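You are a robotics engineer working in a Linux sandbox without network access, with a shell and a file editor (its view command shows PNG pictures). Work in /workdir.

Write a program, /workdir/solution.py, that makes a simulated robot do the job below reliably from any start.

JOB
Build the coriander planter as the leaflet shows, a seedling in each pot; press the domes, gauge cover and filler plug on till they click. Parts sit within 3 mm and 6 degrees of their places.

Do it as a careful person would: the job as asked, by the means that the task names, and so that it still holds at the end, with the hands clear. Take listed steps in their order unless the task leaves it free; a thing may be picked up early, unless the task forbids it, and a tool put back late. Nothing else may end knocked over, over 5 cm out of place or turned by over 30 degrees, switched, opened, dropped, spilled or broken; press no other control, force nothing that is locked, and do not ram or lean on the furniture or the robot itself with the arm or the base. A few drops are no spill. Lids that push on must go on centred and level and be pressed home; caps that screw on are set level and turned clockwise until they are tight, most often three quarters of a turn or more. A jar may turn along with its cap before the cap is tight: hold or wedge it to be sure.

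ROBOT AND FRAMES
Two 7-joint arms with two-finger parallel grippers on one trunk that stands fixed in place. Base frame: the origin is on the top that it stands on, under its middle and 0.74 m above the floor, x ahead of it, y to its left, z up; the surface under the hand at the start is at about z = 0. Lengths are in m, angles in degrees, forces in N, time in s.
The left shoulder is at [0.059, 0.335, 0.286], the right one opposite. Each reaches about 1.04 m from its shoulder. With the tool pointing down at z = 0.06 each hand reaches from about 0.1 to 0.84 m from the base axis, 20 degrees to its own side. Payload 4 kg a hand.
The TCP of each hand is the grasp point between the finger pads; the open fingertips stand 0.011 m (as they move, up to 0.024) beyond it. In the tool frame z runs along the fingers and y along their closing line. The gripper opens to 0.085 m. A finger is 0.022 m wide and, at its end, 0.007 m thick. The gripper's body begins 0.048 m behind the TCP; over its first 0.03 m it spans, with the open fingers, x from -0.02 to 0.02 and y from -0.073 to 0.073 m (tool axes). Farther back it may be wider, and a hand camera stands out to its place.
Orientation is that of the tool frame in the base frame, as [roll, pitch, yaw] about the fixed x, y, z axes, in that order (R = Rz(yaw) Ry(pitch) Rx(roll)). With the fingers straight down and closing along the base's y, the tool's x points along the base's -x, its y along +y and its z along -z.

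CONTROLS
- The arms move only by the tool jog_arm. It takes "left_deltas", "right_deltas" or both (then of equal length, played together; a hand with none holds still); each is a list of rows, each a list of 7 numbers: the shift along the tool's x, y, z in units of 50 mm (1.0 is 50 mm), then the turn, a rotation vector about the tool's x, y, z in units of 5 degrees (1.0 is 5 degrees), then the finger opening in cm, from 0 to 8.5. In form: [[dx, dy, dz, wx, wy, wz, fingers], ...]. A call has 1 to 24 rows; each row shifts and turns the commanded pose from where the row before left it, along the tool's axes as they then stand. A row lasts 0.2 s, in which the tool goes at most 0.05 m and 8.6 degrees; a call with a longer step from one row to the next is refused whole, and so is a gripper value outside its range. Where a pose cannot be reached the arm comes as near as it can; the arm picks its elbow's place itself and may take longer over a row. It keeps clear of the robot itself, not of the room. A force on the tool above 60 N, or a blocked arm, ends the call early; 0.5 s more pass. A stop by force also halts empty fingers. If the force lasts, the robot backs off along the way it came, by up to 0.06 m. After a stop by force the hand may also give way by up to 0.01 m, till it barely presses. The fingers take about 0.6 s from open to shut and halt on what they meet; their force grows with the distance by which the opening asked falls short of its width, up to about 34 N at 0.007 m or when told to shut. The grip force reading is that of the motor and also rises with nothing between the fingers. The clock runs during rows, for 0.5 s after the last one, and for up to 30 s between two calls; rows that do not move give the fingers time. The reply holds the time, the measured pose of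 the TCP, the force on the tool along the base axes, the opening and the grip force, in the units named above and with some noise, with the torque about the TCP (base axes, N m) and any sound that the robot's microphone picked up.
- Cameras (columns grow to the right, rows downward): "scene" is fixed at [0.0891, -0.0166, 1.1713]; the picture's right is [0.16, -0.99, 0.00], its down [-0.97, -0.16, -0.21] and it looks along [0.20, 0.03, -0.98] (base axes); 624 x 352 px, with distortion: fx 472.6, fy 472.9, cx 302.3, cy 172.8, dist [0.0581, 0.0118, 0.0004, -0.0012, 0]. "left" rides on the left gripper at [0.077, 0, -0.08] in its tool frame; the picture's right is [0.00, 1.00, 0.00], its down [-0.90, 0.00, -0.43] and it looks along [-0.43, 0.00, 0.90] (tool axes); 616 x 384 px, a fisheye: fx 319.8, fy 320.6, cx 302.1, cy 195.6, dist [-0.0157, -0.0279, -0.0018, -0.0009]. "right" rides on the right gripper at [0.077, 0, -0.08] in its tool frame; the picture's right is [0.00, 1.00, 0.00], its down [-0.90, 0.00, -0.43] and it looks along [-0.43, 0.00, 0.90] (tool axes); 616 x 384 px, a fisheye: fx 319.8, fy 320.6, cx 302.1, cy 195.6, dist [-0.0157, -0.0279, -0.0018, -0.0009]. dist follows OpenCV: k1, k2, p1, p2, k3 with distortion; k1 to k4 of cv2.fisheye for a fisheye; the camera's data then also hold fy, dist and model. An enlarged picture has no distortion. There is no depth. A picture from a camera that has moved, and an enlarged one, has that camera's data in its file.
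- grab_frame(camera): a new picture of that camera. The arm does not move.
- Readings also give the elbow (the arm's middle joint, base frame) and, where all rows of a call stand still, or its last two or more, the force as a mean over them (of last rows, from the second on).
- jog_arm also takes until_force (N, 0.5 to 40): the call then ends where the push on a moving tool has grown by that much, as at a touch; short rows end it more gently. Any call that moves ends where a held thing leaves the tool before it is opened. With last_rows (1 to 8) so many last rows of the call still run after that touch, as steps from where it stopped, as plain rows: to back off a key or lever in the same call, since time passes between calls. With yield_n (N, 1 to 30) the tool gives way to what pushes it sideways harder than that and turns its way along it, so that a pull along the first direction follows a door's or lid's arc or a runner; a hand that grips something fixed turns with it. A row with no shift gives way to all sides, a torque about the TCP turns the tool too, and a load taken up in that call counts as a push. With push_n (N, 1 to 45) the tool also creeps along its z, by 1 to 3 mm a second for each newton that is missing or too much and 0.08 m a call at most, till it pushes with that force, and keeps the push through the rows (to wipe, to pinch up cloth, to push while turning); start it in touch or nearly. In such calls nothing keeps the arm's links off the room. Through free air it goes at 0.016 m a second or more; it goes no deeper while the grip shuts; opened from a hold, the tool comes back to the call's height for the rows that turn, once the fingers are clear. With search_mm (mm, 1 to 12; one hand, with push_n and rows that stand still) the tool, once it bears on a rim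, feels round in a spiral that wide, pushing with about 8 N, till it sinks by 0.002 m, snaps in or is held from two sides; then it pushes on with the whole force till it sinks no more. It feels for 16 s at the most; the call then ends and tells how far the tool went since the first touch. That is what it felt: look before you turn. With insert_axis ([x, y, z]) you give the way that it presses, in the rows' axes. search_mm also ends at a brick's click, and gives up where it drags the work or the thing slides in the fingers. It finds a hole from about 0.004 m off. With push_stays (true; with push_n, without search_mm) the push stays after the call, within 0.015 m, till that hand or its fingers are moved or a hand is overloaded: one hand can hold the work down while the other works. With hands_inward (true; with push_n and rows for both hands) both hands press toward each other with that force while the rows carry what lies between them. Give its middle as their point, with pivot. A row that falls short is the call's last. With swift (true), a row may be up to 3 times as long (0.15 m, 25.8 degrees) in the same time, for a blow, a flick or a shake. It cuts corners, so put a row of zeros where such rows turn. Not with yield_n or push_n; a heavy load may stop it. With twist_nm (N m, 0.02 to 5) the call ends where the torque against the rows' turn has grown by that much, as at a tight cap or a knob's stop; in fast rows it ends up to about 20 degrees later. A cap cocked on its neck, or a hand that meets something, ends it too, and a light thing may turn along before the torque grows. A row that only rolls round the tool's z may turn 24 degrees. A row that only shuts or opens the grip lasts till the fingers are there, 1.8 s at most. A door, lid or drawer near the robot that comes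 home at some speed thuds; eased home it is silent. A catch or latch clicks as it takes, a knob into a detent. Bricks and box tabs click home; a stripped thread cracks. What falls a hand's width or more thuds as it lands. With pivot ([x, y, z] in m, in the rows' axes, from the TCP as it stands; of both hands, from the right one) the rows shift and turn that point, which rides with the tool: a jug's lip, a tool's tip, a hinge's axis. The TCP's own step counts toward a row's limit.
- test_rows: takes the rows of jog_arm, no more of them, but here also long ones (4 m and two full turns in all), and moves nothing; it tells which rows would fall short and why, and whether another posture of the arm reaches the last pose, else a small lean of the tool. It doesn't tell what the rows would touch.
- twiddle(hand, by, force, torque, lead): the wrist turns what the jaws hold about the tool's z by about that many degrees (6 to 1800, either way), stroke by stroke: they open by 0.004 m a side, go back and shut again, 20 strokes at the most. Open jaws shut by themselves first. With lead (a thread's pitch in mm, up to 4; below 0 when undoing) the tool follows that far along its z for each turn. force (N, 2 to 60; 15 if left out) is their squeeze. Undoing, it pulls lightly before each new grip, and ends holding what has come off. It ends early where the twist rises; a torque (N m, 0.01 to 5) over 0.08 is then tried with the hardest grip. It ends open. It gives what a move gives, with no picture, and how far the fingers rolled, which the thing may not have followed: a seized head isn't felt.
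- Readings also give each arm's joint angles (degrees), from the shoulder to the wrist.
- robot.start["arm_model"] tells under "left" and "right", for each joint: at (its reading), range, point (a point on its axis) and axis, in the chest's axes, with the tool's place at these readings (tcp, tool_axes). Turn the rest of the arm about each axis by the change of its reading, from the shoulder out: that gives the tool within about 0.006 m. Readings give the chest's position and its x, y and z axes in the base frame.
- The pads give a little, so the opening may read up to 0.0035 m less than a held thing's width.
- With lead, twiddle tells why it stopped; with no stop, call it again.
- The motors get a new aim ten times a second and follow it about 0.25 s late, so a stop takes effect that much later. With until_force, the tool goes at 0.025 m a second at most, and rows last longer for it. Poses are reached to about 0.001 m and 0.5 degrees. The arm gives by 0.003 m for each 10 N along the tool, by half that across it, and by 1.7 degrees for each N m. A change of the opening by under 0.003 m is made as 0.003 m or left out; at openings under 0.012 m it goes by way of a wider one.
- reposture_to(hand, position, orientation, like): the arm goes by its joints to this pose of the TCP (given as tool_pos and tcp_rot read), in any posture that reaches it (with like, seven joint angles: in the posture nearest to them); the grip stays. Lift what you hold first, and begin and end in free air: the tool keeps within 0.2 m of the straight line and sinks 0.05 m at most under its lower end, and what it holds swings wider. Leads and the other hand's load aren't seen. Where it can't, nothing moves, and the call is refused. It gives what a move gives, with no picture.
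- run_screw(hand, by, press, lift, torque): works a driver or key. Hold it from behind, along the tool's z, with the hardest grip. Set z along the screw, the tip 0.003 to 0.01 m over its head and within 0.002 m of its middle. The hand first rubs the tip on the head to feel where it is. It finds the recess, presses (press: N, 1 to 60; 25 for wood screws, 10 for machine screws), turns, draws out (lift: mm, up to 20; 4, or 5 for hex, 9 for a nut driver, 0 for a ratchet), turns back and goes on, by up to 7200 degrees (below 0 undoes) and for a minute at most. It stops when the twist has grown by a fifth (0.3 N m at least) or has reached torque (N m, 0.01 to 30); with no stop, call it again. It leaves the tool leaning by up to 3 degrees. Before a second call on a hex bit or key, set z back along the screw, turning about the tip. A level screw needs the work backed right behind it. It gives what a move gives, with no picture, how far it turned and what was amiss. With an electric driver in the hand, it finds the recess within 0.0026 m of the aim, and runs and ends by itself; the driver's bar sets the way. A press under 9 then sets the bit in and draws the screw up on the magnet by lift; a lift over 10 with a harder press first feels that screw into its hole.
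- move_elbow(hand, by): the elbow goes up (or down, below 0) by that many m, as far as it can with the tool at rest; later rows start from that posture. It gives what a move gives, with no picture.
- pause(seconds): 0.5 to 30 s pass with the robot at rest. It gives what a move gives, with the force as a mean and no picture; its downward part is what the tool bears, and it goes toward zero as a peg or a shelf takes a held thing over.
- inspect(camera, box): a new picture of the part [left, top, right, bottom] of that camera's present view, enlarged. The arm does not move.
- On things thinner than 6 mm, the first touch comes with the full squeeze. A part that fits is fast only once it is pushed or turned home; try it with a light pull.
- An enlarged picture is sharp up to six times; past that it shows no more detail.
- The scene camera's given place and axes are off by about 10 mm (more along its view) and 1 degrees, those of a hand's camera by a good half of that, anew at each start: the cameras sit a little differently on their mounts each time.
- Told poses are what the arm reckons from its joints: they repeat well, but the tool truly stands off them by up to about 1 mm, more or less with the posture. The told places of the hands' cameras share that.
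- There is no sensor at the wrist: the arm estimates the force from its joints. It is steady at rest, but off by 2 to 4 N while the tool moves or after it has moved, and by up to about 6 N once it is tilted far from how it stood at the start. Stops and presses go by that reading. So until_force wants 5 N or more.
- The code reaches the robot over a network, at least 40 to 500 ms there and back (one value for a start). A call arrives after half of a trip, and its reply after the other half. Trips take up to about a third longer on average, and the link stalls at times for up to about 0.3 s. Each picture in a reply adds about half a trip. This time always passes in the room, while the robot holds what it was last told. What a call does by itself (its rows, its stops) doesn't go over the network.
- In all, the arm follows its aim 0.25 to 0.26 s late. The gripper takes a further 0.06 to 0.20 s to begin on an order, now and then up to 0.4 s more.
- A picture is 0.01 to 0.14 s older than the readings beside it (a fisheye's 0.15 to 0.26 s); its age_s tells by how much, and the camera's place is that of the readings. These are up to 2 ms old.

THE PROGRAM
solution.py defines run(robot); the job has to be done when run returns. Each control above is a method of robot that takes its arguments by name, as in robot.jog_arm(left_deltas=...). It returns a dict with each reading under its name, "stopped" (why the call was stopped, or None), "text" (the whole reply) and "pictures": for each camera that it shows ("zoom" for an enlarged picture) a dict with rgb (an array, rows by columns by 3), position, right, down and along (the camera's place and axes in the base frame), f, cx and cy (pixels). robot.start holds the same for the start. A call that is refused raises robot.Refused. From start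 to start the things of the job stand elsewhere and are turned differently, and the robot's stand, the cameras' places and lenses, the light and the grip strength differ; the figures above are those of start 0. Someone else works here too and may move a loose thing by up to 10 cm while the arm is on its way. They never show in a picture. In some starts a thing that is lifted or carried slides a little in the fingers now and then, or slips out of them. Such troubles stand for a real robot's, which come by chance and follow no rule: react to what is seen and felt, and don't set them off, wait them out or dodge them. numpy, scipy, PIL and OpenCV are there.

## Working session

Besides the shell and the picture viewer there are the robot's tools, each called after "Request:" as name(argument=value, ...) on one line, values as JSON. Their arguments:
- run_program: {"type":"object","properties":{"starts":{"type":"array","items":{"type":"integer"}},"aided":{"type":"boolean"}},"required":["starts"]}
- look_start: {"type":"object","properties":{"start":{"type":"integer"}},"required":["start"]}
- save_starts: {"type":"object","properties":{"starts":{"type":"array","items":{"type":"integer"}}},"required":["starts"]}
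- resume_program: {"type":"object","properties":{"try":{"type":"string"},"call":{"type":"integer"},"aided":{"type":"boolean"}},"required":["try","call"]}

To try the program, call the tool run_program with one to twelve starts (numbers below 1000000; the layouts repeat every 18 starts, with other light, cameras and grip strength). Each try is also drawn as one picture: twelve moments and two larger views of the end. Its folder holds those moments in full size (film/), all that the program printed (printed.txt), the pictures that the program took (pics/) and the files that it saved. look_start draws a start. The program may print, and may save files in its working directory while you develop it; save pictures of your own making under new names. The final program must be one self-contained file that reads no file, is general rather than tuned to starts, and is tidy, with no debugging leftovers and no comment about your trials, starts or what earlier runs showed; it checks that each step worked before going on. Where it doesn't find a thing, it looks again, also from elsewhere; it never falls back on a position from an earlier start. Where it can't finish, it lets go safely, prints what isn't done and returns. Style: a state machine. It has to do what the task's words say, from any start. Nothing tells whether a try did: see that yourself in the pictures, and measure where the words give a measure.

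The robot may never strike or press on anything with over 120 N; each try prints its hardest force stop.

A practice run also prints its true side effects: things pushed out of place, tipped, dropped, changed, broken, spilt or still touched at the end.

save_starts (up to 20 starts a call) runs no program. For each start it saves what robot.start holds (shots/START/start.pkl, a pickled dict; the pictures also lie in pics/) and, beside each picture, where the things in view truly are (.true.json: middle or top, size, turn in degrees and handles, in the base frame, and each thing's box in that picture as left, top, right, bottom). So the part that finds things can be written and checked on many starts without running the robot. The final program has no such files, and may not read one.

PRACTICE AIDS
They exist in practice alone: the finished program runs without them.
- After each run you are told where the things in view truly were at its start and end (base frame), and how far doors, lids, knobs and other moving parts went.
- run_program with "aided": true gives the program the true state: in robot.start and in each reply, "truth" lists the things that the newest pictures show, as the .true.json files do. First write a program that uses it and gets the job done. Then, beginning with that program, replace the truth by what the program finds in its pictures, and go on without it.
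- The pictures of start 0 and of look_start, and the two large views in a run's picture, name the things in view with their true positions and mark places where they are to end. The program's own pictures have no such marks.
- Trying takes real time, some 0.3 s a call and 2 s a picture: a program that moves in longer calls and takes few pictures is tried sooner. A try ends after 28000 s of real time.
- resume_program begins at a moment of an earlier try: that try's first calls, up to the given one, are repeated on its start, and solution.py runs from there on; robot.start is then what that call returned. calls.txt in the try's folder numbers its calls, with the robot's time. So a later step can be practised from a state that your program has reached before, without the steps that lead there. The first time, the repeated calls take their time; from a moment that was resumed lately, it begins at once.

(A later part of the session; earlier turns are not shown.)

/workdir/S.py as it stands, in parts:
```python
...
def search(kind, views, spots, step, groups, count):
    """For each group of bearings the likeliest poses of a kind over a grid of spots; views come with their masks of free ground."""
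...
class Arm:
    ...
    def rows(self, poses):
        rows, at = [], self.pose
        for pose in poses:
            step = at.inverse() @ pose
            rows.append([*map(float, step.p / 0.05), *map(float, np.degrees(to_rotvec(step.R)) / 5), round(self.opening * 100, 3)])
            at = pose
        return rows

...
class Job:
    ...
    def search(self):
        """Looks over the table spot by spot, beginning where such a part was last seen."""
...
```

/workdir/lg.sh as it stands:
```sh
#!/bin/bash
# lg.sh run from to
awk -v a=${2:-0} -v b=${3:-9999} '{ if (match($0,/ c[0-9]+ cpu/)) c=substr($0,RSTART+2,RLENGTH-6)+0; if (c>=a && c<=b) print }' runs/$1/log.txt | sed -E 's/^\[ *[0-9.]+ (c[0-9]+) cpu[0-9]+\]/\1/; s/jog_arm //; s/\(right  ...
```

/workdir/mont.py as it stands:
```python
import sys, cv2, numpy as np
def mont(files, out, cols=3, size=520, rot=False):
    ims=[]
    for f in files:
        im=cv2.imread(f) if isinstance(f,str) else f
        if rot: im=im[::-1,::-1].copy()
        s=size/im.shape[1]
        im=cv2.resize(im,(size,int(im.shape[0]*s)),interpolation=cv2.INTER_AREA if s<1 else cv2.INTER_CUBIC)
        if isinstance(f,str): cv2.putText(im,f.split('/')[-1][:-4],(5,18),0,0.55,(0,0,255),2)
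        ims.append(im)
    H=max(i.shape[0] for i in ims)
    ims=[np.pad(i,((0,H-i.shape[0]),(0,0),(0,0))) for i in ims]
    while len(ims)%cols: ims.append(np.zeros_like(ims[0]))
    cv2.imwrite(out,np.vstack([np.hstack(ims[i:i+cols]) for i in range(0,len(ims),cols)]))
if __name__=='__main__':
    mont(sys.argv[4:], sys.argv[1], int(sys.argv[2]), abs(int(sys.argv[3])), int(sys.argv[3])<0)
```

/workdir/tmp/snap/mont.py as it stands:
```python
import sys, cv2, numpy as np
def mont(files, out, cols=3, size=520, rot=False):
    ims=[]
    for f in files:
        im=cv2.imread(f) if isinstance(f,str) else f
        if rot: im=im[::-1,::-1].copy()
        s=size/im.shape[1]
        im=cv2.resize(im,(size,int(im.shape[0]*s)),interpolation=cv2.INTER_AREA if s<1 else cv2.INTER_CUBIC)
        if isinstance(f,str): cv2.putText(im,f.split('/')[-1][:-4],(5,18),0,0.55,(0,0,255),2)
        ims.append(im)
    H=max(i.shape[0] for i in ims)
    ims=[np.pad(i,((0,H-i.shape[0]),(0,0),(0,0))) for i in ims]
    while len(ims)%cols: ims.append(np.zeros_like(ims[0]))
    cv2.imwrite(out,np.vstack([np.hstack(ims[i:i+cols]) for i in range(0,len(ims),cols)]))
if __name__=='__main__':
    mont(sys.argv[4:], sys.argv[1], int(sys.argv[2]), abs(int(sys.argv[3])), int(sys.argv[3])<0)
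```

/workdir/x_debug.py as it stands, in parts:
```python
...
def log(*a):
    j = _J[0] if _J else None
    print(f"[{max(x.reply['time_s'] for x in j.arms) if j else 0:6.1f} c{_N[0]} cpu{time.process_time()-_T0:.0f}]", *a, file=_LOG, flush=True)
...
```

```bash
cd /workdir && W=200 ./lg.sh 021_start59 30 400 | grep -v "in hand\|seat \[\|until_force\|reposture\| {} " | head -150
```

```text
c38 board@[362, 14, 6] ax[0.0, 0.0, 1.0] b0.00
 leaflet@[551, 2, 130] ax[-0.0, 0.0, 1.0] b0.00
 tank@[291, 15, 45] ax[-0.0, 0.0, 1.0] b0.81
 deck@[456, 16, 28] ax[-0.0, 0.0, 1.0] b0.92
 dome@[149, -331, 26] ax[-0.29, 0.96, -0.01] b0.88
 dome@[443, -249, 39] ax[0.98, 0.22, -0.02] b0.78
 dome@[658, -286, 25] ax[0.29, -0.96, -0.0] b0.73
 dome@[531, -539, 30] ax[0.99, 0.15, -0.03] b0.49
 filler plug@[255, -329, 24] ax[-0.0, -0.0, 1.0] b0.73
 float@[272, -371, 67] ax[-0.0, 0.0, 1.0] b0.58
 gauge cover@[361, -389, 26] ax[0.74, 0.67, 0.02] b0.75
 pot@[425, 494, 21] ax[-0.11, 0.97, 0.24] b0.87
 pot@[276, 370, 36] ax[-0.0, -0.0, 1.0] b0.83
 pot@[380, 307, 37] ax[-0.0, -0.0, 1.0] b0.80
 pot@[137, 358, 22] ax[-0.94, -0.28, 0.21] b0.67
 seedling@[148, 185, 14] ax[-1.0, -0.03, 0.06] b0.86
 seedling@[463, 361, 39] ax[-0.0, 0.0, 1.0] b0.84
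 seedling@[348, 381, 39] ax[-0.0, 0.0, 1.0] b0.81
 seedling@[482, 216, 40] ax[0.0, 0.0, 1.0] b0.67
 wick@[297, -341, 30] ax[-0.0, 0.0, 1.0] b0.93
 wick@[268, -252, 30] ax[-0.0, 0.0, 1.0] b0.78
 wick@[250, -222, 30] ax[0.0, -0.0, 1.0] b0.70
 wick@[174, -44, 11] ax[0.92, 0.05, 0.39] b0.55 [([-0.6, -2.3, 0.3], [-0.08, -0.3, -0.03]), ([-0.6, -6.0, -7.3], [-0.78, 0.05, 0.13])]
c38 CHOOSE right 
c39 APPROACH left wick@[250, -222, 30] ax[0.0, -0.0, 1.0] b0.70
c43 GRASP left wick@[249, -220, 30] ax[-0.0, 0.0, 1.0] b0.77
c45 aim wick@[248, -220, 30] ax[-0.0, -0.0, 1.0] b0.77 shift [-0.1, 0.1, -0.2] all 0.85 close 0.93/1.2
c49 shut 12.0 30.7
c50 held wick@[248, -220, 30] ax[-0.0, -0.0, 1.0] b0.77 gap 12.0 w 12.0 open 28.0 cost 0.0 tilt 0 slant 0 foot [0.0, 0.0, 45.5] ax [ 0. 0. -1.]
c50 CARRY left 
c54 INSERT left 
c59 VERIFY left 
c60 check wick [0.8, 0.1, -0.6] tilt 0.5 b0.39/0.8 ok
c60 CHOOSE left 
c60 APPROACH left wick@[269, -250, 30] ax[-0.0, -0.0, 1.0] b0.81
c64 GRASP left wick@[268, -250, 30] ax[-0.0, 0.0, 1.0] b0.91
c66 aim wick@[268, -250, 29] ax[-0.0, 0.0, 1.0] b0.91 shift [-0.0, -0.0, -0.1] all 0.94 close 0.93/1.2
c70 shut 12.0 30.7
c71 held wick@[268, -250, 29] ax[-0.0, 0.0, 1.0] b0.91 gap 12.0 w 12.0 open 28.0 cost 0.0 tilt 0 slant 0 foot [0.0, -0.0, 45.5] ax [-0. 0. -1.]
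c71 CARRY left 
c75 INSERT left 
c80 VERIFY left 
c81 check wick [0.9, -0.4, -0.6] tilt 0.5 b0.55/0.8 ok
c81 CHOOSE left 
c81 APPROACH left wick@[298, -339, 30] ax[-0.0, 0.0, 1.0] b0.78
c85 GRASP left wick@[297, -340, 30] ax[-0.0, 0.0, 1.0] b0.88
c87 aim wick@[298, -339, 30] ax[-0.0, 0.0, 1.0] b0.88 shift [0.2, 0.6, -0.1] all 0.83 close 0.62/1.2
c91 shut 12.0 31.0
c92 held wick@[298, -339, 30] ax[-0.0, 0.0, 1.0] b0.88 gap 12.0 w 12.0 open 22.0 cost 5.0 tilt 20 slant 20 foot [-8.2, 0.0, 36.1] ax [ 0.342 0. -0.94 ]
c92 RESET left 
c98 CHOOSE left 
c98 APPROACH left wick@[150, -193, 18] ax[-0.0, -0.0, 1.0] b1.00
c102 GRASP left wick@[150, -194, 18] ax[0.0, -0.0, 1.0] b0.94
c104 aim wick@[150, -194, 18] ax[0.0, -0.0, 1.0] b0.94 shift [-0.1, 0.2, -0.2] all 0.96 close 0.93/1.2
c108 shut 12.0 30.8
c109 held wick@[150, -194, 18] ax[0.0, -0.0, 1.0] b0.94 gap 12.0 w 12.0 open 28.0 cost 0.0 tilt 0 slant 0 foot [0.0, -0.0, 45.5] ax [ 0. 0. -1.]
c109 CARRY left 
c113 INSERT left 
c118 VERIFY left 
c119 check wick [-0.2, 0.8, -0.3] tilt 0.4 b0.49/0.8 ok
c119 CHOOSE left 
c119 APPROACH left wick@[174, -44, 11] ax[0.92, 0.05, 0.39] b0.55
c123 GRASP left wick@[173, -44, 4] ax[1.0, 0.0, 0.0] b0.90
c123 SETBACK grasp the left arm finds no way to the wick
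c123 RECOVER left 
c125 CHOOSE left 
c130 SETBACK choose no wick can be taken
c130 RECOVER right 
c132 CHOOSE right 
c136 SETBACK choose no wick can be taken
c136 RECOVER right 
c138 CHOOSE right 
c138 APPROACH right wick@[172, -44, 10] ax[0.92, 0.01, 0.4] b0.84
c142 GRASP right wick@[173, -44, 5] ax[1.0, -0.01, 0.03] b0.79
c142 SETBACK grasp the right arm finds no way to the wick
c142 RECOVER right 
c144 CHOOSE right 
c148 SETBACK choose no wick can be taken
c148 RECOVER right 
c150 CHOOSE right 
c150 APPROACH right wick@[173, -44, 10] ax[0.95, -0.01, 0.31] b0.84
c154 GRASP right wick@[173, -44, 10] ax[0.95, -0.01, 0.32] b0.86
c156 aim wick@[173, -45, 9] ax[0.97, 0.0, 0.25] b0.86 shift [-0.2, -0.1, -0.1] all 0.88 close 0.92/1.1
c160 shut 12.0 30.9
c161 held wick@[173, -45, 9] ax[0.97, 0.0, 0.25] b0.86 gap 12.0 w 12.0 open 28.0 cost 4.7 tilt 13 slant 63 foot [-19.4, 0.0, 28.2] ax [ 0.891 -0. -0.454]
c161 RESET right 
c171 SETBACK reset the spot for the wick is not free
c171 RECOVER right 
c172 RESET right 
c178 CHOOSE right 
c178 APPROACH right wick@[570, -393, 6] ax[-0.18, 0.98, 0.0] b1.00
c182 GRASP right wick@[569, -395, 5] ax[-0.17, 0.99, 0.0] b0.82
c182 SETBACK grasp the right arm finds no way to the wick
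c182 RECOVER right 
c184 CHOOSE right 
c188 SETBACK choose no wick can be taken
c188 RECOVER right 
c190 CHOOSE right 
c190 APPROACH right wick@[569, -395, 6] ax[-0.18, 0.98, -0.03] b0.75
c194 GRASP right wick@[569, -395, 5] ax[-0.18, 0.98, -0.03] b0.80
c195 elbow off [-40.9, 63.6, -46.4] room 151.1 [55.9, 67.8, 46.6, 92.5, 15.4, 49.4, -117.8]
c196 aim wick@[569, -395, 5] ax[-0.17, 0.98, -0.03] b0.80 shift [-0.1, -0.1, 0.1] all 0.84 close 0.93/1.2
c200 shut 12.0 30.2
c201 held wick@[569, -395, 5] ax[-0.17, 0.98, -0.03] b0.80 gap 12.0 w 12.0 open 28.0 cost 10.3 tilt 57 slant 35 foot [-2.8, 0.0, 30.1] ax [-0.574 -0. -0.819]
c201 RESET right 
c210 CHOOSE right 
c210 APPROACH right wick@[570, -393, 6] ax[-0.17, 0.98, 0.0] b1.00
c214 GRASP right wick@[569, -393, 5] ax[-0.18, 0.98, -0.04] b0.77
c216 aim wick@[568, -393, 5] ax[-0.18, 0.98, -0.03] b0.77 shift [-0.1, -0.0, -0.0] all 0.85 close 0.93/1.2
c220 shut 12.0 31.1
c221 held wick@[568, -393, 5] ax[-0.18, 0.98, -0.03] b0.77 gap 12.0 w 12.0 open 28.0 cost 4.0 tilt 47 slant 45 foot [8.5, 0.0, 39.0] ax [-0.707 0. -0.707]
c221 RESET right 
c223 elbow off [7.7, -20.6, -13.6] room 133.1 [-5.0, 57.5, -43.3, 98.7, 77.3, 85.8, 25.2]
c228 CHOOSE right 
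c228 APPROACH right wick@[550, -393, 18] ax[0.0, -0.0, 1.0] b1.00
c232 GRASP right wick@[552, -395, 18] ax[-0.0, 0.0, 1.0] b0.91
c234 aim wick@[551, -396, 18] ax[0.0, -0.0, 1.0] b0.91 shift [-0.1, 0.2, -0.2] all 0.94 close 0.93/1.2
c238 shut 11.5 31.0
c239 held wick@[551, -396, 18] ax[0.0, -0.0, 1.0] b0.91 gap 11.5 w 12.0 open 28.0 cost 0.0 tilt 0 slant 0 foot [0.0, -0.0, 45.5] ax [ 0. 0. -1.]
c239 CARRY right 
c243 INSERT right 
c248 VERIFY right 
c249 check wick [-0.8, 0.7, -0.7] tilt 0.6 b0.55/0.8 ok
c249 CHOOSE right 
c249 APPROACH right deck@[456, 16, 28] ax[-0.0, 0.0, 1.0] b0.92
c257 GRASP right deck@[457, 14, 28] ax[-0.0, 0.0, 1.0] b0.92
c259 aim deck@[456, 14, 28] ax[-0.0, -0.0, 1.0] b0.92 shift [-0.1, -0.3, -0.1] all 0.85 close 0.74/0.8
c263 shut 9.9 31.4
c264 held deck@[456, 14, 28] ax[-0.0, -0.0, 1.0] b0.92 gap 9.9 w 10.0 open 26.0 cost 0.0 tilt 0 slant 0 foot [0.0, 45.0, 38.5] ax [-0. -0. -1.]
c264 CARRY right 
c268 INSERT right 
c273 VERIFY right 
c274 check deck [-0.6, 0.1, -0.0] tilt 0.4 b0.81/0.6 ok
c274 CHOOSE right 
c274 APPROACH right float@[270, -371, 67] ax[-0.0, 0.0, 1.0] b0.72
c278 GRASP right float@[270, -371, 67] ax[0.0, 0.0, 1.0] b0.82
c280 aim float@[270, -371, 67] ax[0.0, -0.0, 1.0] b0.82 shift [0.0, -0.1, -0.0] all 0.84 close 0.88/0.9
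c284 shut 14.7 30.5
c285 held float@[270, -371, 67] ax[0.0, -0.0, 1.0] b0.82 gap 14.7 w 15.0 open 31.0 cost 0.0 tilt 0 slant 0 foot [0.0, 0.0, 106.5] ax [ 0. -0. -1.]
c285 CARRY right 
c289 INSERT right 
c293 AGAIN does not land -4.1
c294 INSERT right 
c298 AGAIN does not land -4.0
c299 INSERT right 
c303 AGAIN does not land -3.7
c303 SETBACK insert the float does not land
c303 RECOVER right 
c304 RESET right 
c310 CHOOSE right 
```

```bash
cd /workdir && W=230 ./lg.sh 021_start82 225 272 | head -60; ls runs/021_start82/o2[4-9]* runs/021_start82/o3*; python3 mont.py tmp/a.jpg 5 360 $(ls runs/021_start82/o2[4-9]* runs/021_start82/o3* | head -15)
```

```text
c226 {'until_force': 9} [221.8, -473.2, 109.3] F [-0.6, -0.8, 2.2] gap 0.0316 
c227 shut 14.8 32.6
c228 held float@[221, -470, 67] ax[0.0, -0.0, 1.0] b0.82 gap 14.8 w 15.0 open 31.0 cost 4.0 tilt 20 slant 20 foot [-29.1, 0.0, 93.3] ax [ 0.342 0. -0.94 ]
c228 RESET right 
c230 in hand foot [-29.6, 0.7, 94.0] ax [ 0.339 -0.002 -0.941] b0.86 
c231 {'until_force': 7} [392.0, -232.6, 117.5] F [-1.2, 1.3, 3.8] gap 0.0148 
c232 {'until_force': 5} [392.2, -232.5, 109.3] F [-1.4, 1.5, 7.7] gap 0.0148 
c232 let go [390.7, -228.8, 10.8] rel seat [7.3, 127.6, -7.2] 
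c234 CHOOSE right 
c234 APPROACH right float@[390, -229, 67] ax[0.0, -0.0, 1.0] b1.00
c238 GRASP right float@[390, -229, 67] ax[0.0, -0.0, 1.0] b0.78
c240 aim float@[390, -229, 67] ax[0.0, 0.0, 1.0] b0.78 shift [0.3, -0.5, -0.0] all 0.86 close 0.93/1.1
c243 {'until_force': 9} [390.2, -228.5, 118.1] F [-0.1, -0.2, 1.5] gap 0.0308 
c244 shut 14.8 32.5
c245 held float@[390, -229, 67] ax[0.0, 0.0, 1.0] b0.78 gap 14.8 w 15.0 open 31.0 cost 0.0 tilt 0 slant 0 foot [0.0, 0.0, 106.5] ax [-0. 0. -1.]
c245 CARRY right 
c247 seat [263.8, -220.3, 18.0] yaw -90.06 b0.87
c248 in hand foot [-0.4, 0.3, 106.8] ax [ 0.003 0.006 -1. ] b0.77 
c249 {'until_force': 8} [263.6, -221.3, 213.9] F [0.7, 1.7, 2.6] gap 0.0148 
c249 INSERT right 
c250 seat [264.2, -219.8, 17.9] yaw -90.07 b0.79
c250 in hand foot [-0.8, 0.3, 106.6] ax [ 0.005 0.009 -1. ] b0.73 
c251 {'until_force': 7} [264.1, -221.2, 205.7] F [-0.6, 1.3, 1.9] gap 0.0148 
c252 {'until_force': 6} [263.7, -220.2, 134.0] F [0.0, 0.1, 1.9] gap 0.0148 
c253 {'until_force': 6} [263.6, -220.2, 124.4] F [-0.5, 0.5, 2.9] gap 0.0148 stopped in row 5 : touch
c253 let go [263.5, -219.2, 17.8] rel seat [-0.6, -0.7, -0.1] 
c254 {} [263.5, -220.2, 124.4] F [-0.3, 0.5, 1.9] gap 0.0255 
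c255 {} [264.0, -220.2, 194.2] F [-0.5, 0.4, -0.1] gap 0.0255 
c255 VERIFY right 
c256 check float [-0.2, -0.3, -0.3] tilt 0.5 b0.59/0.3 ok
c256 CHOOSE right 
c256 APPROACH right filler plug@[259, -529, 12] ax[0.04, -0.99, -0.1] b0.66
c261 GRASP right filler plug@[259, -528, 15] ax[-0.0, -1.0, -0.02] b0.65
c263 aim filler plug@[259, -529, 14] ax[-0.05, -1.0, 0.01] b0.65 shift [-0.0, -0.1, 0.0] all 0.80 close 0.91/0.9
c266 {'until_force': 9} [258.3, -536.3, 26.9] F [1.1, 1.1, 2.9] gap 0.0459 
c267 shut 28.3 32.4
c268 held filler plug@[259, -529, 14] ax[-0.05, -1.0, 0.01] b0.65 gap 28.3 w 29.4 open 45.4 cost 8.0 tilt 1 slant 90 foot [-20.0, -0.0, 12.8] ax [ 1. 0. -0.]
c268 RESET right 
c270 in hand foot [-20.2, 0.7, 12.9] ax [ 1. -0.001 0.021] b0.88 
c271 {'until_force': 7} [389.5, -236.4, 47.5] F [-0.4, 1.6, 2.3] gap 0.0283 
c272 {'until_force': 5} [389.5, -236.8, 38.3] F [-0.1, -0.3, 2.6] gap 0.0283 stopped in row 12 : touch
c272 let go [392.3, -217.0, 25.1] rel seat [-3.0, 176.1, -50.9] 
runs/021_start82/o248_hand.jpg
runs/021_start82/o250_hand.jpg
runs/021_start82/o256_check.jpg
runs/021_start82/o261_look.jpg
runs/021_start82/o270_hand.jpg
runs/021_start82/o278_look.jpg
runs/021_start82/o287_hand.jpg
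runs/021_start82/o296_look.jpg
runs/021_start82/o306_hand.jpg
runs/021_start82/o308_hand.jpg
runs/021_start82/o321_hand.jpg
runs/021_start82/o326_hand.jpg
```

View /workdir/tmp/a.jpg

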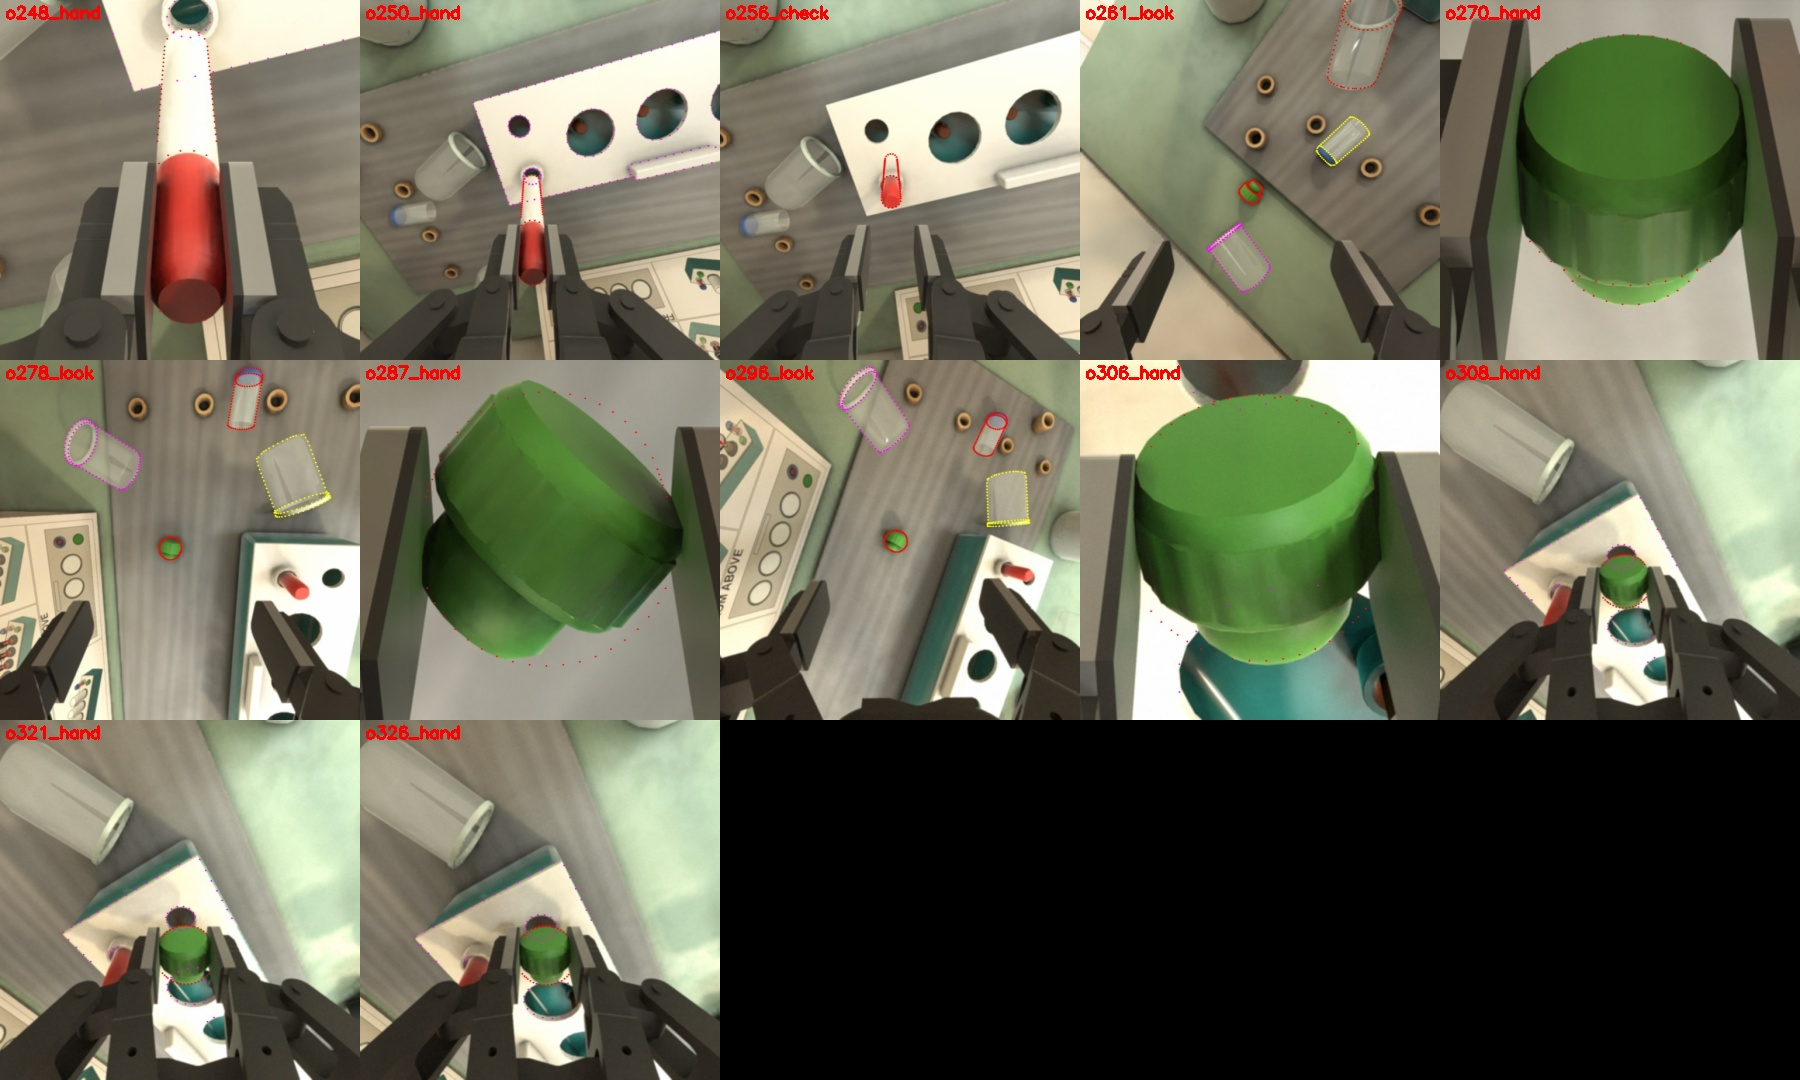

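```bash
cd /workdir && for r in 56 62 68 69 71; do echo "== $r"; grep -n "SETBACK\|AGAIN" runs/021_start$r/log.txt | sed -E 's/^[0-9]+:\[ *[0-9.]+ (c[0-9]+) cpu[0-9]+\]/\1/' | tr '\n' ';'; echo; done
python3 - <<'E'
import re,glob,collections,numpy as np
G=collections.defaultdict(list); C=collections.defaultdict(list); H=collections.defaultdict(list)
for f in sorted(glob.glob('runs/019*/log.txt')+glob.glob('runs/02*/log.txt')):
    k=None
    for l in open(f):
        m=re.search(r'held (.*?)@.* gap ([\d.]+) w ([\d.]+)',l)
        if m: k=m[1]; G[k,float(m[3])].append(round(float(m[2])-float(m[3]),1))
        m=re.search(r'aim (.*?)@.* all ([\d.]+) close ([\d.]+)',l)
        if m: C[m[1]].append(float(m[3]))
        m=re.search(r'in hand .* b([\d.]+)',l)
        if m: H[k].append(float(m[1]))
for k,v in sorted(G.items()): print(k,len(v),sorted(v)[:4],np.median(v),sorted(v)[-4:])
for D in (C,H):
  print()
  for k,v in D.items(): print(k,len(v),sorted(v)[:8],np.percentile(v,[10,25,50]).round(2))
E
```

```text
== 56
c216 SETBACK grasp the right hand lost its part;c442 SETBACK reset the left arm finds no clear way;c599 AGAIN does not go in 9.8;c606 AGAIN does not go in 9.1;c656 AGAIN does not go in 9.2;c679 SETBACK grasp the right hand lost its part;c785 AGAIN does not go in 9.2;
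== 62
c142 SETBACK reset the spot for the wick is not free;c247 SETBACK grasp the fingers missed the filler plug;c656 AGAIN does not go in 9.0;c783 AGAIN does not go in 7.7;c788 AGAIN does not go in 8.3;c793 AGAIN does not go in 9.2;c793 SETBACK insert the dome does not go in;
== 68
c106 SETBACK grasp the left arm finds no way to the wick;c119 SETBACK grasp the left arm finds no way to the wick;c143 SETBACK choose no wick can be taken;c154 SETBACK grasp the left arm finds no way to the wick;c162 SETBACK grasp there is no room to take the dome this way;c442 SETBACK grasp the fingers missed the pot;c458 SETBACK grasp the pot is not where it was seen;c515 SETBACK grasp the pot is not where it was seen;c883 AGAIN does not go in 8.8;c890 AGAIN does not go in 8.3;
== 69
c211 SETBACK reset the right hand lost its part;c605 AGAIN does not go in 6.8;
== 71
c86 SETBACK grasp the right arm finds no way to the wick;c99 SETBACK grasp there is no room to take the wick this way;c107 SETBACK grasp the right arm finds no way to the wick;c174 SETBACK grasp the left arm finds no way to the wick;c190 SETBACK grasp there is no room to take the wick this way;c196 SETBACK grasp the right arm finds no way to the wick;c205 SETBACK grasp the left arm finds no way to the wick;c346 SETBACK grasp there is no room to take the gauge cover this way;
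('deck', 10.0) 23 [-0.1, -0.1, -0.1, -0.1] 0.0 [0.1, 0.1, 0.1, 0.1]
('deck', 21.0) 3 [-1.2, -1.0, -1.0] -1.0 [-1.2, -1.0, -1.0]
('dome', 53.0) 146 [-3.7, -3.7, -3.7, -3.5] -1.55 [-0.5, -0.4, -0.4, -0.4]
('dome', 53.2) 4 [-2.4, -0.6, -0.5, -0.1] -0.55 [-2.4, -0.6, -0.5, -0.1]
('dome', 75.2) 1 [-1.6] -1.6 [-1.6]
('filler plug', 29.4) 32 [-1.1, -1.1, -1.1, -1.1] -0.6 [-0.5, -0.5, 0.6, 2.5]
('float', 15.0) 28 [-0.3, -0.3, -0.3, -0.3] -0.2 [-0.1, -0.1, -0.1, 0.0]
('gauge cover', 29.3) 22 [-0.2, -0.1, -0.1, 0.0] 0.3 [0.6, 0.7, 0.8, 0.8]
('gauge cover', 29.5) 32 [-2.0, -2.0, -2.0, -1.9] -0.7 [0.2, 0.2, 0.5, 0.5]
('pot', 40.0) 2 [-0.8, -0.3] -0.55 [-0.8, -0.3]
('pot', 46.7) 101 [-5.5, -5.5, -5.4, -5.3] -3.5 [-2.6, -2.6, -2.6, -2.4]
('pot', 51.0) 3 [-4.6, -3.8, -3.7] -3.8 [-4.6, -3.8, -3.7]
('pot', 56.0) 25 [-5.6, -4.8, -4.7, -4.6] -4.1 [-3.5, -3.5, -3.3, -3.1]
('seedling', 31.0) 1 [-0.9] -0.9 [-0.9]
('seedling', 35.4) 132 [-2.7, -2.7, -2.7, -2.7] -2.1 [-1.7, -1.5, -1.4, -1.4]
('wick', 12.0) 131 [-0.5, -0.5, -0.5, -0.5] 0.0 [0.1, 0.2, 0.2, 0.2]

wick 132 [0.58, 0.58, 0.62, 0.66, 0.81, 0.83, 0.85, 0.86] [0.88 0.91 0.93]
deck 26 [0.3, 0.59, 0.66, 0.68, 0.71, 0.72, 0.73, 0.74] [0.67 0.73 0.8 ]
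float 29 [0.78, 0.81, 0.82, 0.82, 0.82, 0.83, 0.84, 0.85] [0.82 0.85 0.88]
filler plug 34 [0.42, 0.48, 0.59, 0.63, 0.7, 0.73, 0.74, 0.76] [0.65 0.76 0.86]
gauge cover 54 [0.47, 0.49, 0.49, 0.53, 0.55, 0.62, 0.64, 0.64] [0.63 0.73 0.84]
pot 133 [0.33, 0.52, 0.52, 0.55, 0.56, 0.57, 0.6, 0.62] [0.65 0.73 0.75]
seedling 133 [0.64, 0.66, 0.7, 0.71, 0.72, 0.74, 0.76, 0.76] [0.77 0.81 0.84]
dome 154 [0.33, 0.42, 0.43, 0.43, 0.45, 0.48, 0.49, 0.49] [0.6  0.72 0.8 ]

wick 238 [0.31, 0.37, 0.49, 0.58, 0.61, 0.62, 0.64, 0.64] [0.71 0.74 0.83]
deck 56 [0.41, 0.43, 0.46, 0.49, 0.51, 0.51, 0.52, 0.52] [0.52 0.56 0.64]
float 58 [0.37, 0.39, 0.43, 0.43, 0.44, 0.5, 0.5, 0.5] [0.5  0.58 0.73]
filler plug 62 [0.39, 0.5, 0.55, 0.56, 0.57, 0.6, 0.63, 0.63] [0.63 0.72 0.86]
gauge cover 76 [0.42, 0.53, 0.53, 0.54, 0.55, 0.56, 0.57, 0.59] [0.6  0.65 0.72]
pot 293 [0.26, 0.3, 0.33, 0.34, 0.36, 0.36, 0.36, 0.39] [0.47 0.5  0.52]
seedling 209 [0.0, 0.31, 0.33, 0.37, 0.4, 0.41, 0.41, 0.41] [0.47 0.52 0.63]
dome 250 [0.0, 0.0, 0.24, 0.27, 0.29, 0.37, 0.37, 0.38] [0.48 0.58 0.66]
```

```bash
cd /workdir && W=215 ./lg.sh 021_start56 590 622 | grep -v "aim\|shut"; echo; W=215 ./lg.sh 021_start62 772 795| grep -v "aim\|shut"
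```

```text
c591 seat [241.4, 89.7, 89.1] yaw -89.87 b0.89
c592 in hand foot [-0.2, 0.7, 65.5] ax [-0.017 -0.003 -1. ] b0.51 51 42 46 30 21
c593 {'until_force': 8} [241.2, 90.1, 225.7] F [1.6, -0.6, -0.1] gap 0.0515 
c593 INSERT right 
c594 {'until_force': 7} [240.5, 91.7, 176.6] F [0.3, -0.9, 1.8] gap 0.0515 
c595 seat [240.9, 89.9, 89.1] yaw -89.85 b0.91
c595 in hand foot [0.3, -0.3, 64.7] ax [-0.007 0.007 -1. ] b0.76 
c596 {'until_force': 7} [240.7, 89.3, 169.1] F [0.6, -1.5, 1.0] gap 0.0515 
c597 {'until_force': 6} [240.6, 90.2, 164.3] F [0.7, -1.6, 1.0] gap 0.0515 stopped in row 7 : touch
c598 {'push_n': 12, 'search_mm': 4} [239.9, 91.2, 163.5] F [-0.2, -3.9, 10.0] gap 0.0515 the right tool went since the first touch: [-0.0006, 0.0006, -0.0006]
c599 {} [240.1, 91.1, 163.6] F [-0.1, -2.7, 4.8] gap 0.0515 
c599 AGAIN does not go in 9.8
c600 {} [240.6, 91.2, 173.1] F [0.7, -2.0, 0.1] gap 0.0515 
c600 INSERT right 
c601 seat [240.5, 90.2, 89.1] yaw -89.92 b0.91
c601 in hand foot [0.4, -0.0, 63.7] ax [-0.013 0.007 -1. ] b0.74 
c602 {'until_force': 7} [240.2, 90.7, 168.4] F [0.3, -1.7, 0.4] gap 0.0515 
c603 {'until_force': 6} [239.7, 90.8, 163.4] F [0.5, -1.5, 1.1] gap 0.0515 stopped in row 7 : touch
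c604 {'push_n': 12, 'search_mm': 4} [239.8, 91.1, 162.3] F [1.1, -1.9, 7.9] gap 0.0515 the right tool went since the first touch: [-0.0003, 0.0004, -0.0014]
c605 {} [239.0, 90.6, 162.0] F [0.0, -2.0, 7.2] gap 0.0515 
c606 {} [239.0, 90.6, 162.0] F [1.4, -0.2, 3.3] gap 0.0515 
c606 AGAIN does not go in 9.1
c607 {} [238.6, 90.0, 173.7] F [-0.1, -1.3, 0.1] gap 0.0515 
c607 INSERT right 
c608 seat [239.5, 90.2, 89.2] yaw -89.74 b0.90
c608 in hand foot [1.3, 0.1, 63.3] ax [-0.014 0.005 -1. ] b0.72 
c609 {'until_force': 7} [239.1, 90.6, 167.8] F [-0.5, -0.9, 0.5] gap 0.0515 
c610 {'until_force': 6} [239.4, 90.2, 162.1] F [0.1, -0.7, 1.1] gap 0.0515 stopped in row 7 : touch
c611 {'push_n': 12, 'search_mm': 4} [237.7, 88.9, 156.2] F [0.8, -0.2, 1.0] gap 0.0515 the right tool went since the first touch: [-0.0017, -0.0015, -0.0058] | stopped in row 5 : it sank and bears again, or is held 
c611 PRESS right 
c612 {'push_n': 28} [238.6, 90.0, 154.4] F [-0.9, -5.5, 27.4] gap 0.0515 heard: snap
c613 {} [238.6, 89.6, 154.5] F [0.1, -2.5, 13.5] gap 0.0515 
c614 {} [238.5, 89.7, 154.6] F [0.4, -0.5, 8.2] gap 0.0515 
c615 {} [238.3, 89.6, 154.7] F [0.6, 0.6, 4.3] gap 0.0515 
c615 let go [239.8, 90.4, 91.4] rel seat [-0.2, 0.3, 2.2] clicked
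c616 {} [238.3, 89.6, 154.7] F [0.1, -0.3, -0.4] gap 0.0625 
c617 {} [236.4, 89.2, 222.5] F [0.2, 0.7, 0.9] gap 0.0625 
c617 VERIFY right 
c618 check dome [0.8, 0.2, 1.1] tilt 0.6 b0.46/1.0 ok
c618 CHOOSE right 
c618 APPROACH right dome@[90, -469, 24] ax[0.42, -0.91, -0.02] b0.59
c622 GRASP right dome@[90, -469, 26] ax[0.43, -0.9, -0.01] b0.53

c772 {'until_force': 9} [388.9, -317.9, 75.4] F [1.5, 0.3, -0.9] gap 0.0691 
c774 held dome@[389, -318, 49] ax[0.0, -0.0, 1.0] b0.75 gap 52.0 w 53.0 open 69.0 cost 0.0 tilt 0 slant 0 foot [-0.0, -0.0, 64.5] ax [ 0. 0. -1.]
c774 CARRY right 
c776 seat [239.9, -156.3, 89.3] yaw -90.51 b0.89
c777 in hand foot [-0.3, 1.5, 64.9] ax [-0.012 -0.005 -1. ] b0.58 57 44 19 18 25
c778 {'until_force': 8} [239.9, -154.9, 226.7] F [2.7, 0.3, -2.7] gap 0.052 
c778 INSERT right 
c779 {'until_force': 7} [238.8, -154.6, 175.9] F [1.4, 0.5, -1.1] gap 0.052 
c780 seat [239.7, -156.2, 89.3] yaw -90.48 b0.83
c780 in hand foot [-0.2, 1.4, 64.6] ax [ 0. -0.002 -1. ] b0.71 
c781 {'until_force': 7} [238.8, -155.9, 168.7] F [1.8, -0.3, -1.5] gap 0.052 
c782 {'until_force': 6} [239.1, -155.5, 162.5] F [1.3, 0.2, -0.6] gap 0.052 stopped in row 8 : touch
c783 {'push_n': 12, 'search_mm': 4} [237.8, -156.5, 161.6] F [1.8, -1.0, 4.7] gap 0.052 the right tool went since the first touch: [-0.0014, -0.0011, -0.001]
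c783 AGAIN does not go in 7.7
c784 {} [236.7, -156.6, 173.5] F [0.7, 0.9, -4.3] gap 0.052 
c784 INSERT right 
c785 seat [239.7, -157.7, 89.4] yaw -90.49 b0.84
c785 in hand foot [0.2, 2.1, 63.0] ax [ 0.003 -0.01 -1. ] b0.69 
c786 {'until_force': 7} [238.5, -158.0, 167.5] F [1.3, -0.3, -2.1] gap 0.052 
c787 {'until_force': 6} [238.8, -157.7, 161.7] F [2.2, 0.0, -1.4] gap 0.052 stopped in row 6 : touch
c788 {'push_n': 12, 'search_mm': 4} [236.8, -158.2, 160.7] F [0.5, 1.3, 1.2] gap 0.052 the right tool went since the first touch: [-0.0019, -0.0009, -0.0009]
c788 AGAIN does not go in 8.3
c789 {} [236.6, -159.2, 172.5] F [2.0, -1.1, -3.7] gap 0.052 
c789 INSERT right 
c790 seat [239.3, -156.6, 89.3] yaw -90.51 b0.79
c790 in hand foot [2.9, 2.2, 62.4] ax [-0.044 -0.012 -0.999] b0.77 
c791 {'until_force': 7} [237.0, -156.0, 166.6] F [1.0, -0.1, -1.7] gap 0.052 
c792 {'until_force': 6} [238.8, -155.4, 161.2] F [2.1, 0.7, -2.3] gap 0.052 stopped in row 7 : touch
c793 {'push_n': 12, 'search_mm': 4} [242.0, -162.1, 161.0] F [-0.3, 9.0, 4.0] gap 0.0525 the right tool went since the first touch: [0.0034, -0.0065, 0.0]
c793 AGAIN does not go in 9.2
c793 SETBACK insert the dome does not go in
c793 RECOVER right 
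c794 RESET right 
```

```bash
cd /workdir && W=215 ./lg.sh 021_start56 436 450; echo;  W=215 ./lg.sh 021_start62 128 150; echo;  W=215 ./lg.sh 021_start62 236 262; echo; W=215 ./lg.sh 021_start59 160 177
```

```text
c437 aim pot@[80, 231, 23] ax[-0.96, -0.15, 0.23] b0.88 shift [-0.1, -0.2, 0.3] all 0.82 close 0.71/0.9
c440 {'until_force': 9} [65.4, 220.1, 39.2] F [0.1, 1.5, 0.7] gap 0.066 
c441 shut 51.5 39.2
c442 held pot@[80, 231, 23] ax[-0.96, -0.15, 0.23] b0.88 gap 51.5 w 56.0 open 66.0 cost 6.2 tilt 48 slant 35 foot [14.2, 0.0, 44.9] ax [-0.574 -0. -0.819]
c442 RESET left 
c442 SETBACK reset the left arm finds no clear way
c442 RECOVER left 
c443 RESET left 
c445 in hand foot [15.7, -0.2, 45.9] ax [-0.574 0.005 -0.819] b0.82 
c446 {'until_force': 7} [391.9, 168.8, 67.5] F [1.4, -0.4, 0.2] gap 0.0515 
c447 {'until_force': 5} [391.9, 169.0, 58.2] F [0.9, -0.2, 1.6] gap 0.0515 stopped in row 12 : touch
c447 let go [389.5, 155.8, 11.6] rel seat [-263.3, 148.6, -38.4] 
c449 CHOOSE left 
c449 APPROACH left pot@[390, 155, 37] ax[-0.0, -0.0, 1.0] b1.00

c128 aim wick@[154, -325, 30] ax[0.0, 0.0, 1.0] b0.77 shift [-0.1, -0.2, -0.1] all 0.72 close 0.93/1.2
c131 {'until_force': 9} [154.9, -321.8, 48.3] F [-0.3, -0.7, 0.0] gap 0.0176 
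c132 shut 12.0 29.1
c133 held wick@[154, -325, 30] ax[0.0, 0.0, 1.0] b0.77 gap 12.0 w 12.0 open 18.0 cost 5.7 tilt 20 slant 20 foot [8.2, 0.0, 36.1] ax [-0.342 0. -0.94 ]
c133 RESET left 
c135 in hand foot [7.4, 0.3, 35.9] ax [-0.337 0. -0.941] b0.93 
c136 {'until_force': 7} [332.1, -293.4, 71.4] F [0.8, 0.0, 1.7] gap 0.012 stopped in row 9 : touch
c137 {'until_force': 5} [331.2, -293.4, 70.5] F [1.1, 0.8, 2.9] gap 0.012 stopped in row 7 : touch
c142 SETBACK reset the spot for the wick is not free
c142 RECOVER left 
c143 RESET left 
c145 in hand foot [7.0, 0.8, 35.9] ax [-0.333 -0. -0.943] b0.93 
c146 {'until_force': 7} [512.6, 296.8, 43.8] F [-1.8, 0.7, -0.6] gap 0.012 
c147 {'until_force': 5} [513.6, 297.5, 35.9] F [-0.3, 0.7, 1.5] gap 0.012 stopped in row 11 : touch
c147 let go [510.1, 301.5, -0.3] rel seat [-459.8, 266.9, -18.4] 
c149 CHOOSE left 
c149 APPROACH left wick@[510, 302, 18] ax[-0.0, 0.0, 1.0] b1.00

c236 CHOOSE right 
c237 elbow off [-15.9, -18.9, 5.3] room 248.3 [-108.8, -10.8, -69.4, 53.9, -32.3, 72.2, 107.3]
c237 APPROACH left filler plug@[390, -258, 24] ax[-0.0, 0.0, 1.0] b1.00
c241 GRASP left filler plug@[388, -258, 24] ax[-0.0, 0.0, 1.0] b0.88
c243 aim filler plug@[388, -257, 24] ax[0.0, 0.0, 1.0] b0.88 shift [-0.4, 0.2, -0.1] all 0.88 close 0.86/0.7
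c246 {'until_force': 9} [387.7, -257.6, 48.7] F [-0.5, 0.0, 0.0] gap 0.0451 
c247 shut 0.0 23.9
c247 SETBACK grasp the fingers missed the filler plug
c247 RECOVER left 
c249 CHOOSE left 
c249 APPROACH left filler plug@[388, -257, 24] ax[0.0, 0.0, 1.0] b0.88
c253 CHOOSE left 
c254 APPROACH right filler plug@[411, -302, 24] ax[0.0, 0.0, 1.0] b0.89
c258 GRASP right filler plug@[413, -303, 24] ax[0.0, 0.0, 1.0] b0.83
c260 aim filler plug@[413, -303, 24] ax[0.0, -0.0, 1.0] b0.83 shift [0.4, -0.3, -0.2] all 0.82 close 0.87/0.7

c160 shut 12.0 30.9
c161 held wick@[173, -45, 9] ax[0.97, 0.0, 0.25] b0.86 gap 12.0 w 12.0 open 28.0 cost 4.7 tilt 13 slant 63 foot [-19.4, 0.0, 28.2] ax [ 0.891 -0. -0.454]
c161 RESET right 
c164 in hand foot [-21.1, -0.2, 29.0] ax [ 0.973 -0.003 -0.23 ] b0.93 33 19 60 60 48
c165 {'until_force': 7} [598.7, -392.2, 39.2] F [-1.4, 3.1, -2.6] gap 0.012 stopped in row 9 : touch
c166 {'until_force': 5} [598.5, -393.5, 37.6] F [-1.4, 3.0, 0.2] gap 0.012 stopped in row 5 : touch
c171 SETBACK reset the spot for the wick is not free
c171 RECOVER right 
c172 RESET right 
c174 in hand foot [-21.3, 0.3, 28.9] ax [ 0.974 -0.003 -0.225] b0.93 
c175 {'until_force': 7} [567.6, -383.5, 37.4] F [0.4, 0.5, -0.2] gap 0.012 
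c176 {'until_force': 5} [568.3, -384.8, 28.2] F [0.1, 0.3, 4.2] gap 0.012 
c176 let go [573.3, -411.6, 4.9] rel seat [355.0, 282.0, -13.2] 
```

```bash
cd /workdir && cat > dome_stats.py <<'E'
import re,glob,sys,numpy as np
for f in sorted(sum([glob.glob(f'runs/{p}*/log.txt') for p in sys.argv[1:]],[])):
    k=None; rows=[]; cur=None
    for l in open(f):
        m=re.search(r'held (.*?)@.* gap ([\d.]+) w ([\d.]+)',l)
        if m: k=m[1]; gap=m[2]
        if k!='dome': continue
        m=re.search(r'(c\d+) cpu\d+\] INSERT (\w)',l)
        if m: cur=dict(c=m[1],h=m[2],gap=gap,s=''); rows.append(cur)
        if cur is None: continue
        m=re.search(r'in hand foot (\[.*?\]) ax \[(.*?)\] b([\d.]+)',l)
        if m and 'foot' not in cur: cur['foot']=eval(m[1]); cur['b']=m[3]
        m=re.search(r'seat (\[.*?\]) yaw',l)
        if m and 'seat' not in cur: cur['seat']=eval(m[1])
        m=re.search(r"'until_force': 6} (\[.*?\])",l)
        if m and 'z' not in cur: cur['z']=eval(m[1])[2]-cur['foot'][2]-cur['seat'][2]
        if 'search_mm' in l: cur['s']+='S'
        if 'AGAIN' in l: cur['s']+='!'
        if 'snap' in l: cur['s']+='+'
    print(f.split('/')[1], ' '.join(f"[{r['h']} {r['gap']} y{r['foot'][1]:.1f} z{r.get('z',99):.1f}{r['s']}]" for r in rows))
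E
python3 dome_stats.py 019 020 021
```

```text
019_start36 [r 51.7 y-0.1 z7.2+] [r 50.0 y0.4 z7.7!] [r 50.0 y0.6 z7.8!] [r 50.0 y0.9 z8.6+] [r 50.8 y0.4 z0.2+] [r 50.4 y1.0 z0.5+]
019_start37 
019_start39 
019_start40 
019_start42 [r 51.2 y0.1 z14.7!] [r 51.2 y-0.2 z14.1S!] [r 51.2 y-0.8 z-1.8!] [r 51.5 y-1.0 z7.0!] [r 51.5 y-0.6 z-1.5!] [r 51.5 y-1.0 z0.3!] [r 51.5 y-0.3 z-2.0+] [r 51.5 y0.1 z-0.1+] [r 49.6 y-0.4 z2.5+] [r 52.0 y1.0 z0.9+]
019_start43 [r 51.7 y-0.2 z0.7+] [r 49.7 y-0.5 z1.5+] [r 50.8 y0.2 z0.8+] [r 51.1 y0.4 z0.8+]
020_start55 [r 52.1 y0.4 z4.2+] [r 50.8 y-0.6 z9.2S+] [l 52.5 y0.4 z10.1S!] [l 52.5 y0.4 z9.5S+] [l 50.0 y-0.1 z3.9+]
020_start57 [r 50.0 y-0.1 z3.3+] [r 51.1 y0.7 z2.9+] [r 51.1 y0.0 z9.7S!] [r 51.1 y-0.0 z8.6S+]
020_start58 [r 50.8 y1.9 z10.3S+] [r 50.8 y2.1 z3.6+] [r 51.2 y2.0 z10.3S+] [r 49.6 y1.1 z6.2S+]
020_start60 [r 49.7 y0.6 z2.9+] [r 50.0 y1.1 z7.7S!] [r 50.0 y1.1 z3.5+] [r 51.5 y-0.2 z9.9S+] [r 50.8 y1.0 z3.3+]
020_start61 [r 50.9 y-0.0 z2.0+] [r 51.5 y0.8 z9.1S+] [r 49.9 y-0.7 z9.8S+] [r 49.3 y0.1 z10.2S+]
020_start63 [r 51.6 y0.2 z8.5S+] [r 50.4 y-0.2 z10.0S+] [l 51.2 y0.4 z9.8S!] [l 51.2 y1.1 z9.7S+] [r 51.2 y-0.5 z8.9S+]
020_start64 
020_start65 [r 50.4 y-0.2 z9.5S!] [r 50.4 y-0.3 z9.1S!] [r 50.4 y-0.4 z9.2S+] [r 51.8 y-0.3 z8.7S+] [r 50.0 y-0.6 z8.9S+] [r 51.5 y0.5 z3.5+]
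021_start56 [r 51.5 y-0.3 z10.5S!] [r 51.5 y-0.0 z10.6S!] [r 51.5 y0.1 z9.6S+] [r 49.3 y-0.2 z10.2S!] [r 49.3 y-0.6 z8.5S+] [r 50.0 y-0.2 z10.0S+] [r 51.2 y-0.4 z9.9S!] [r 51.2 y0.1 z10.0S+]
021_start59 
021_start62 [r 50.9 y1.6 z9.5S+] [r 49.6 y1.2 z9.9S!] [r 49.6 y1.1 z9.3S+] [r 49.6 y1.5 z8.9S+] [r 52.0 y1.4 z8.6S!] [r 52.0 y2.1 z9.3S!] [r 52.0 y2.2 z9.5S!] [r 52.0 y1.6 z2.3+]
021_start66 [r 51.7 y-0.7 z2.8+] [r 51.7 y-0.0 z3.7+] [r 51.7 y-0.5 z10.2S+] [r 49.5 y0.4 z9.7S+]
021_start67 [r 51.9 y0.6 z2.7+] [r 50.4 y-0.4 z8.8S+] [r 51.6 y0.1 z9.0S+] [r 51.9 y-0.5 z9.1S+]
021_start68 [r 49.6 y0.6 z3.1+] [r 49.3 y0.3 z9.4S+] [r 51.3 y0.3 z2.7+] [l 49.6 y0.7 z9.6S!] [l 49.6 y0.7 z9.7S!] [l 49.6 y0.7 z8.9S+]
021_start69 [r 51.6 y-0.2 z3.0+] [r 52.0 y-1.2 z3.2+] [r 51.6 y-0.0 z9.5S!] [r 51.6 y-0.1 z9.0S+] [r 50.8 y-0.7 z3.3+]
021_start70 
021_start71 [r 49.6 y-0.1 z9.6S+] [r 49.6 y0.5 z3.3+] [r 49.9 y-0.7 z3.3+] [r 51.6 y-0.4 z9.3S+]
021_start75 [r 50.7 y1.5 z2.8+] [r 51.3 y0.9 z9.7S+] [l 51.3 y0.9 z8.9S+] [r 51.3 y1.2 z9.6S+]
021_start82 
```

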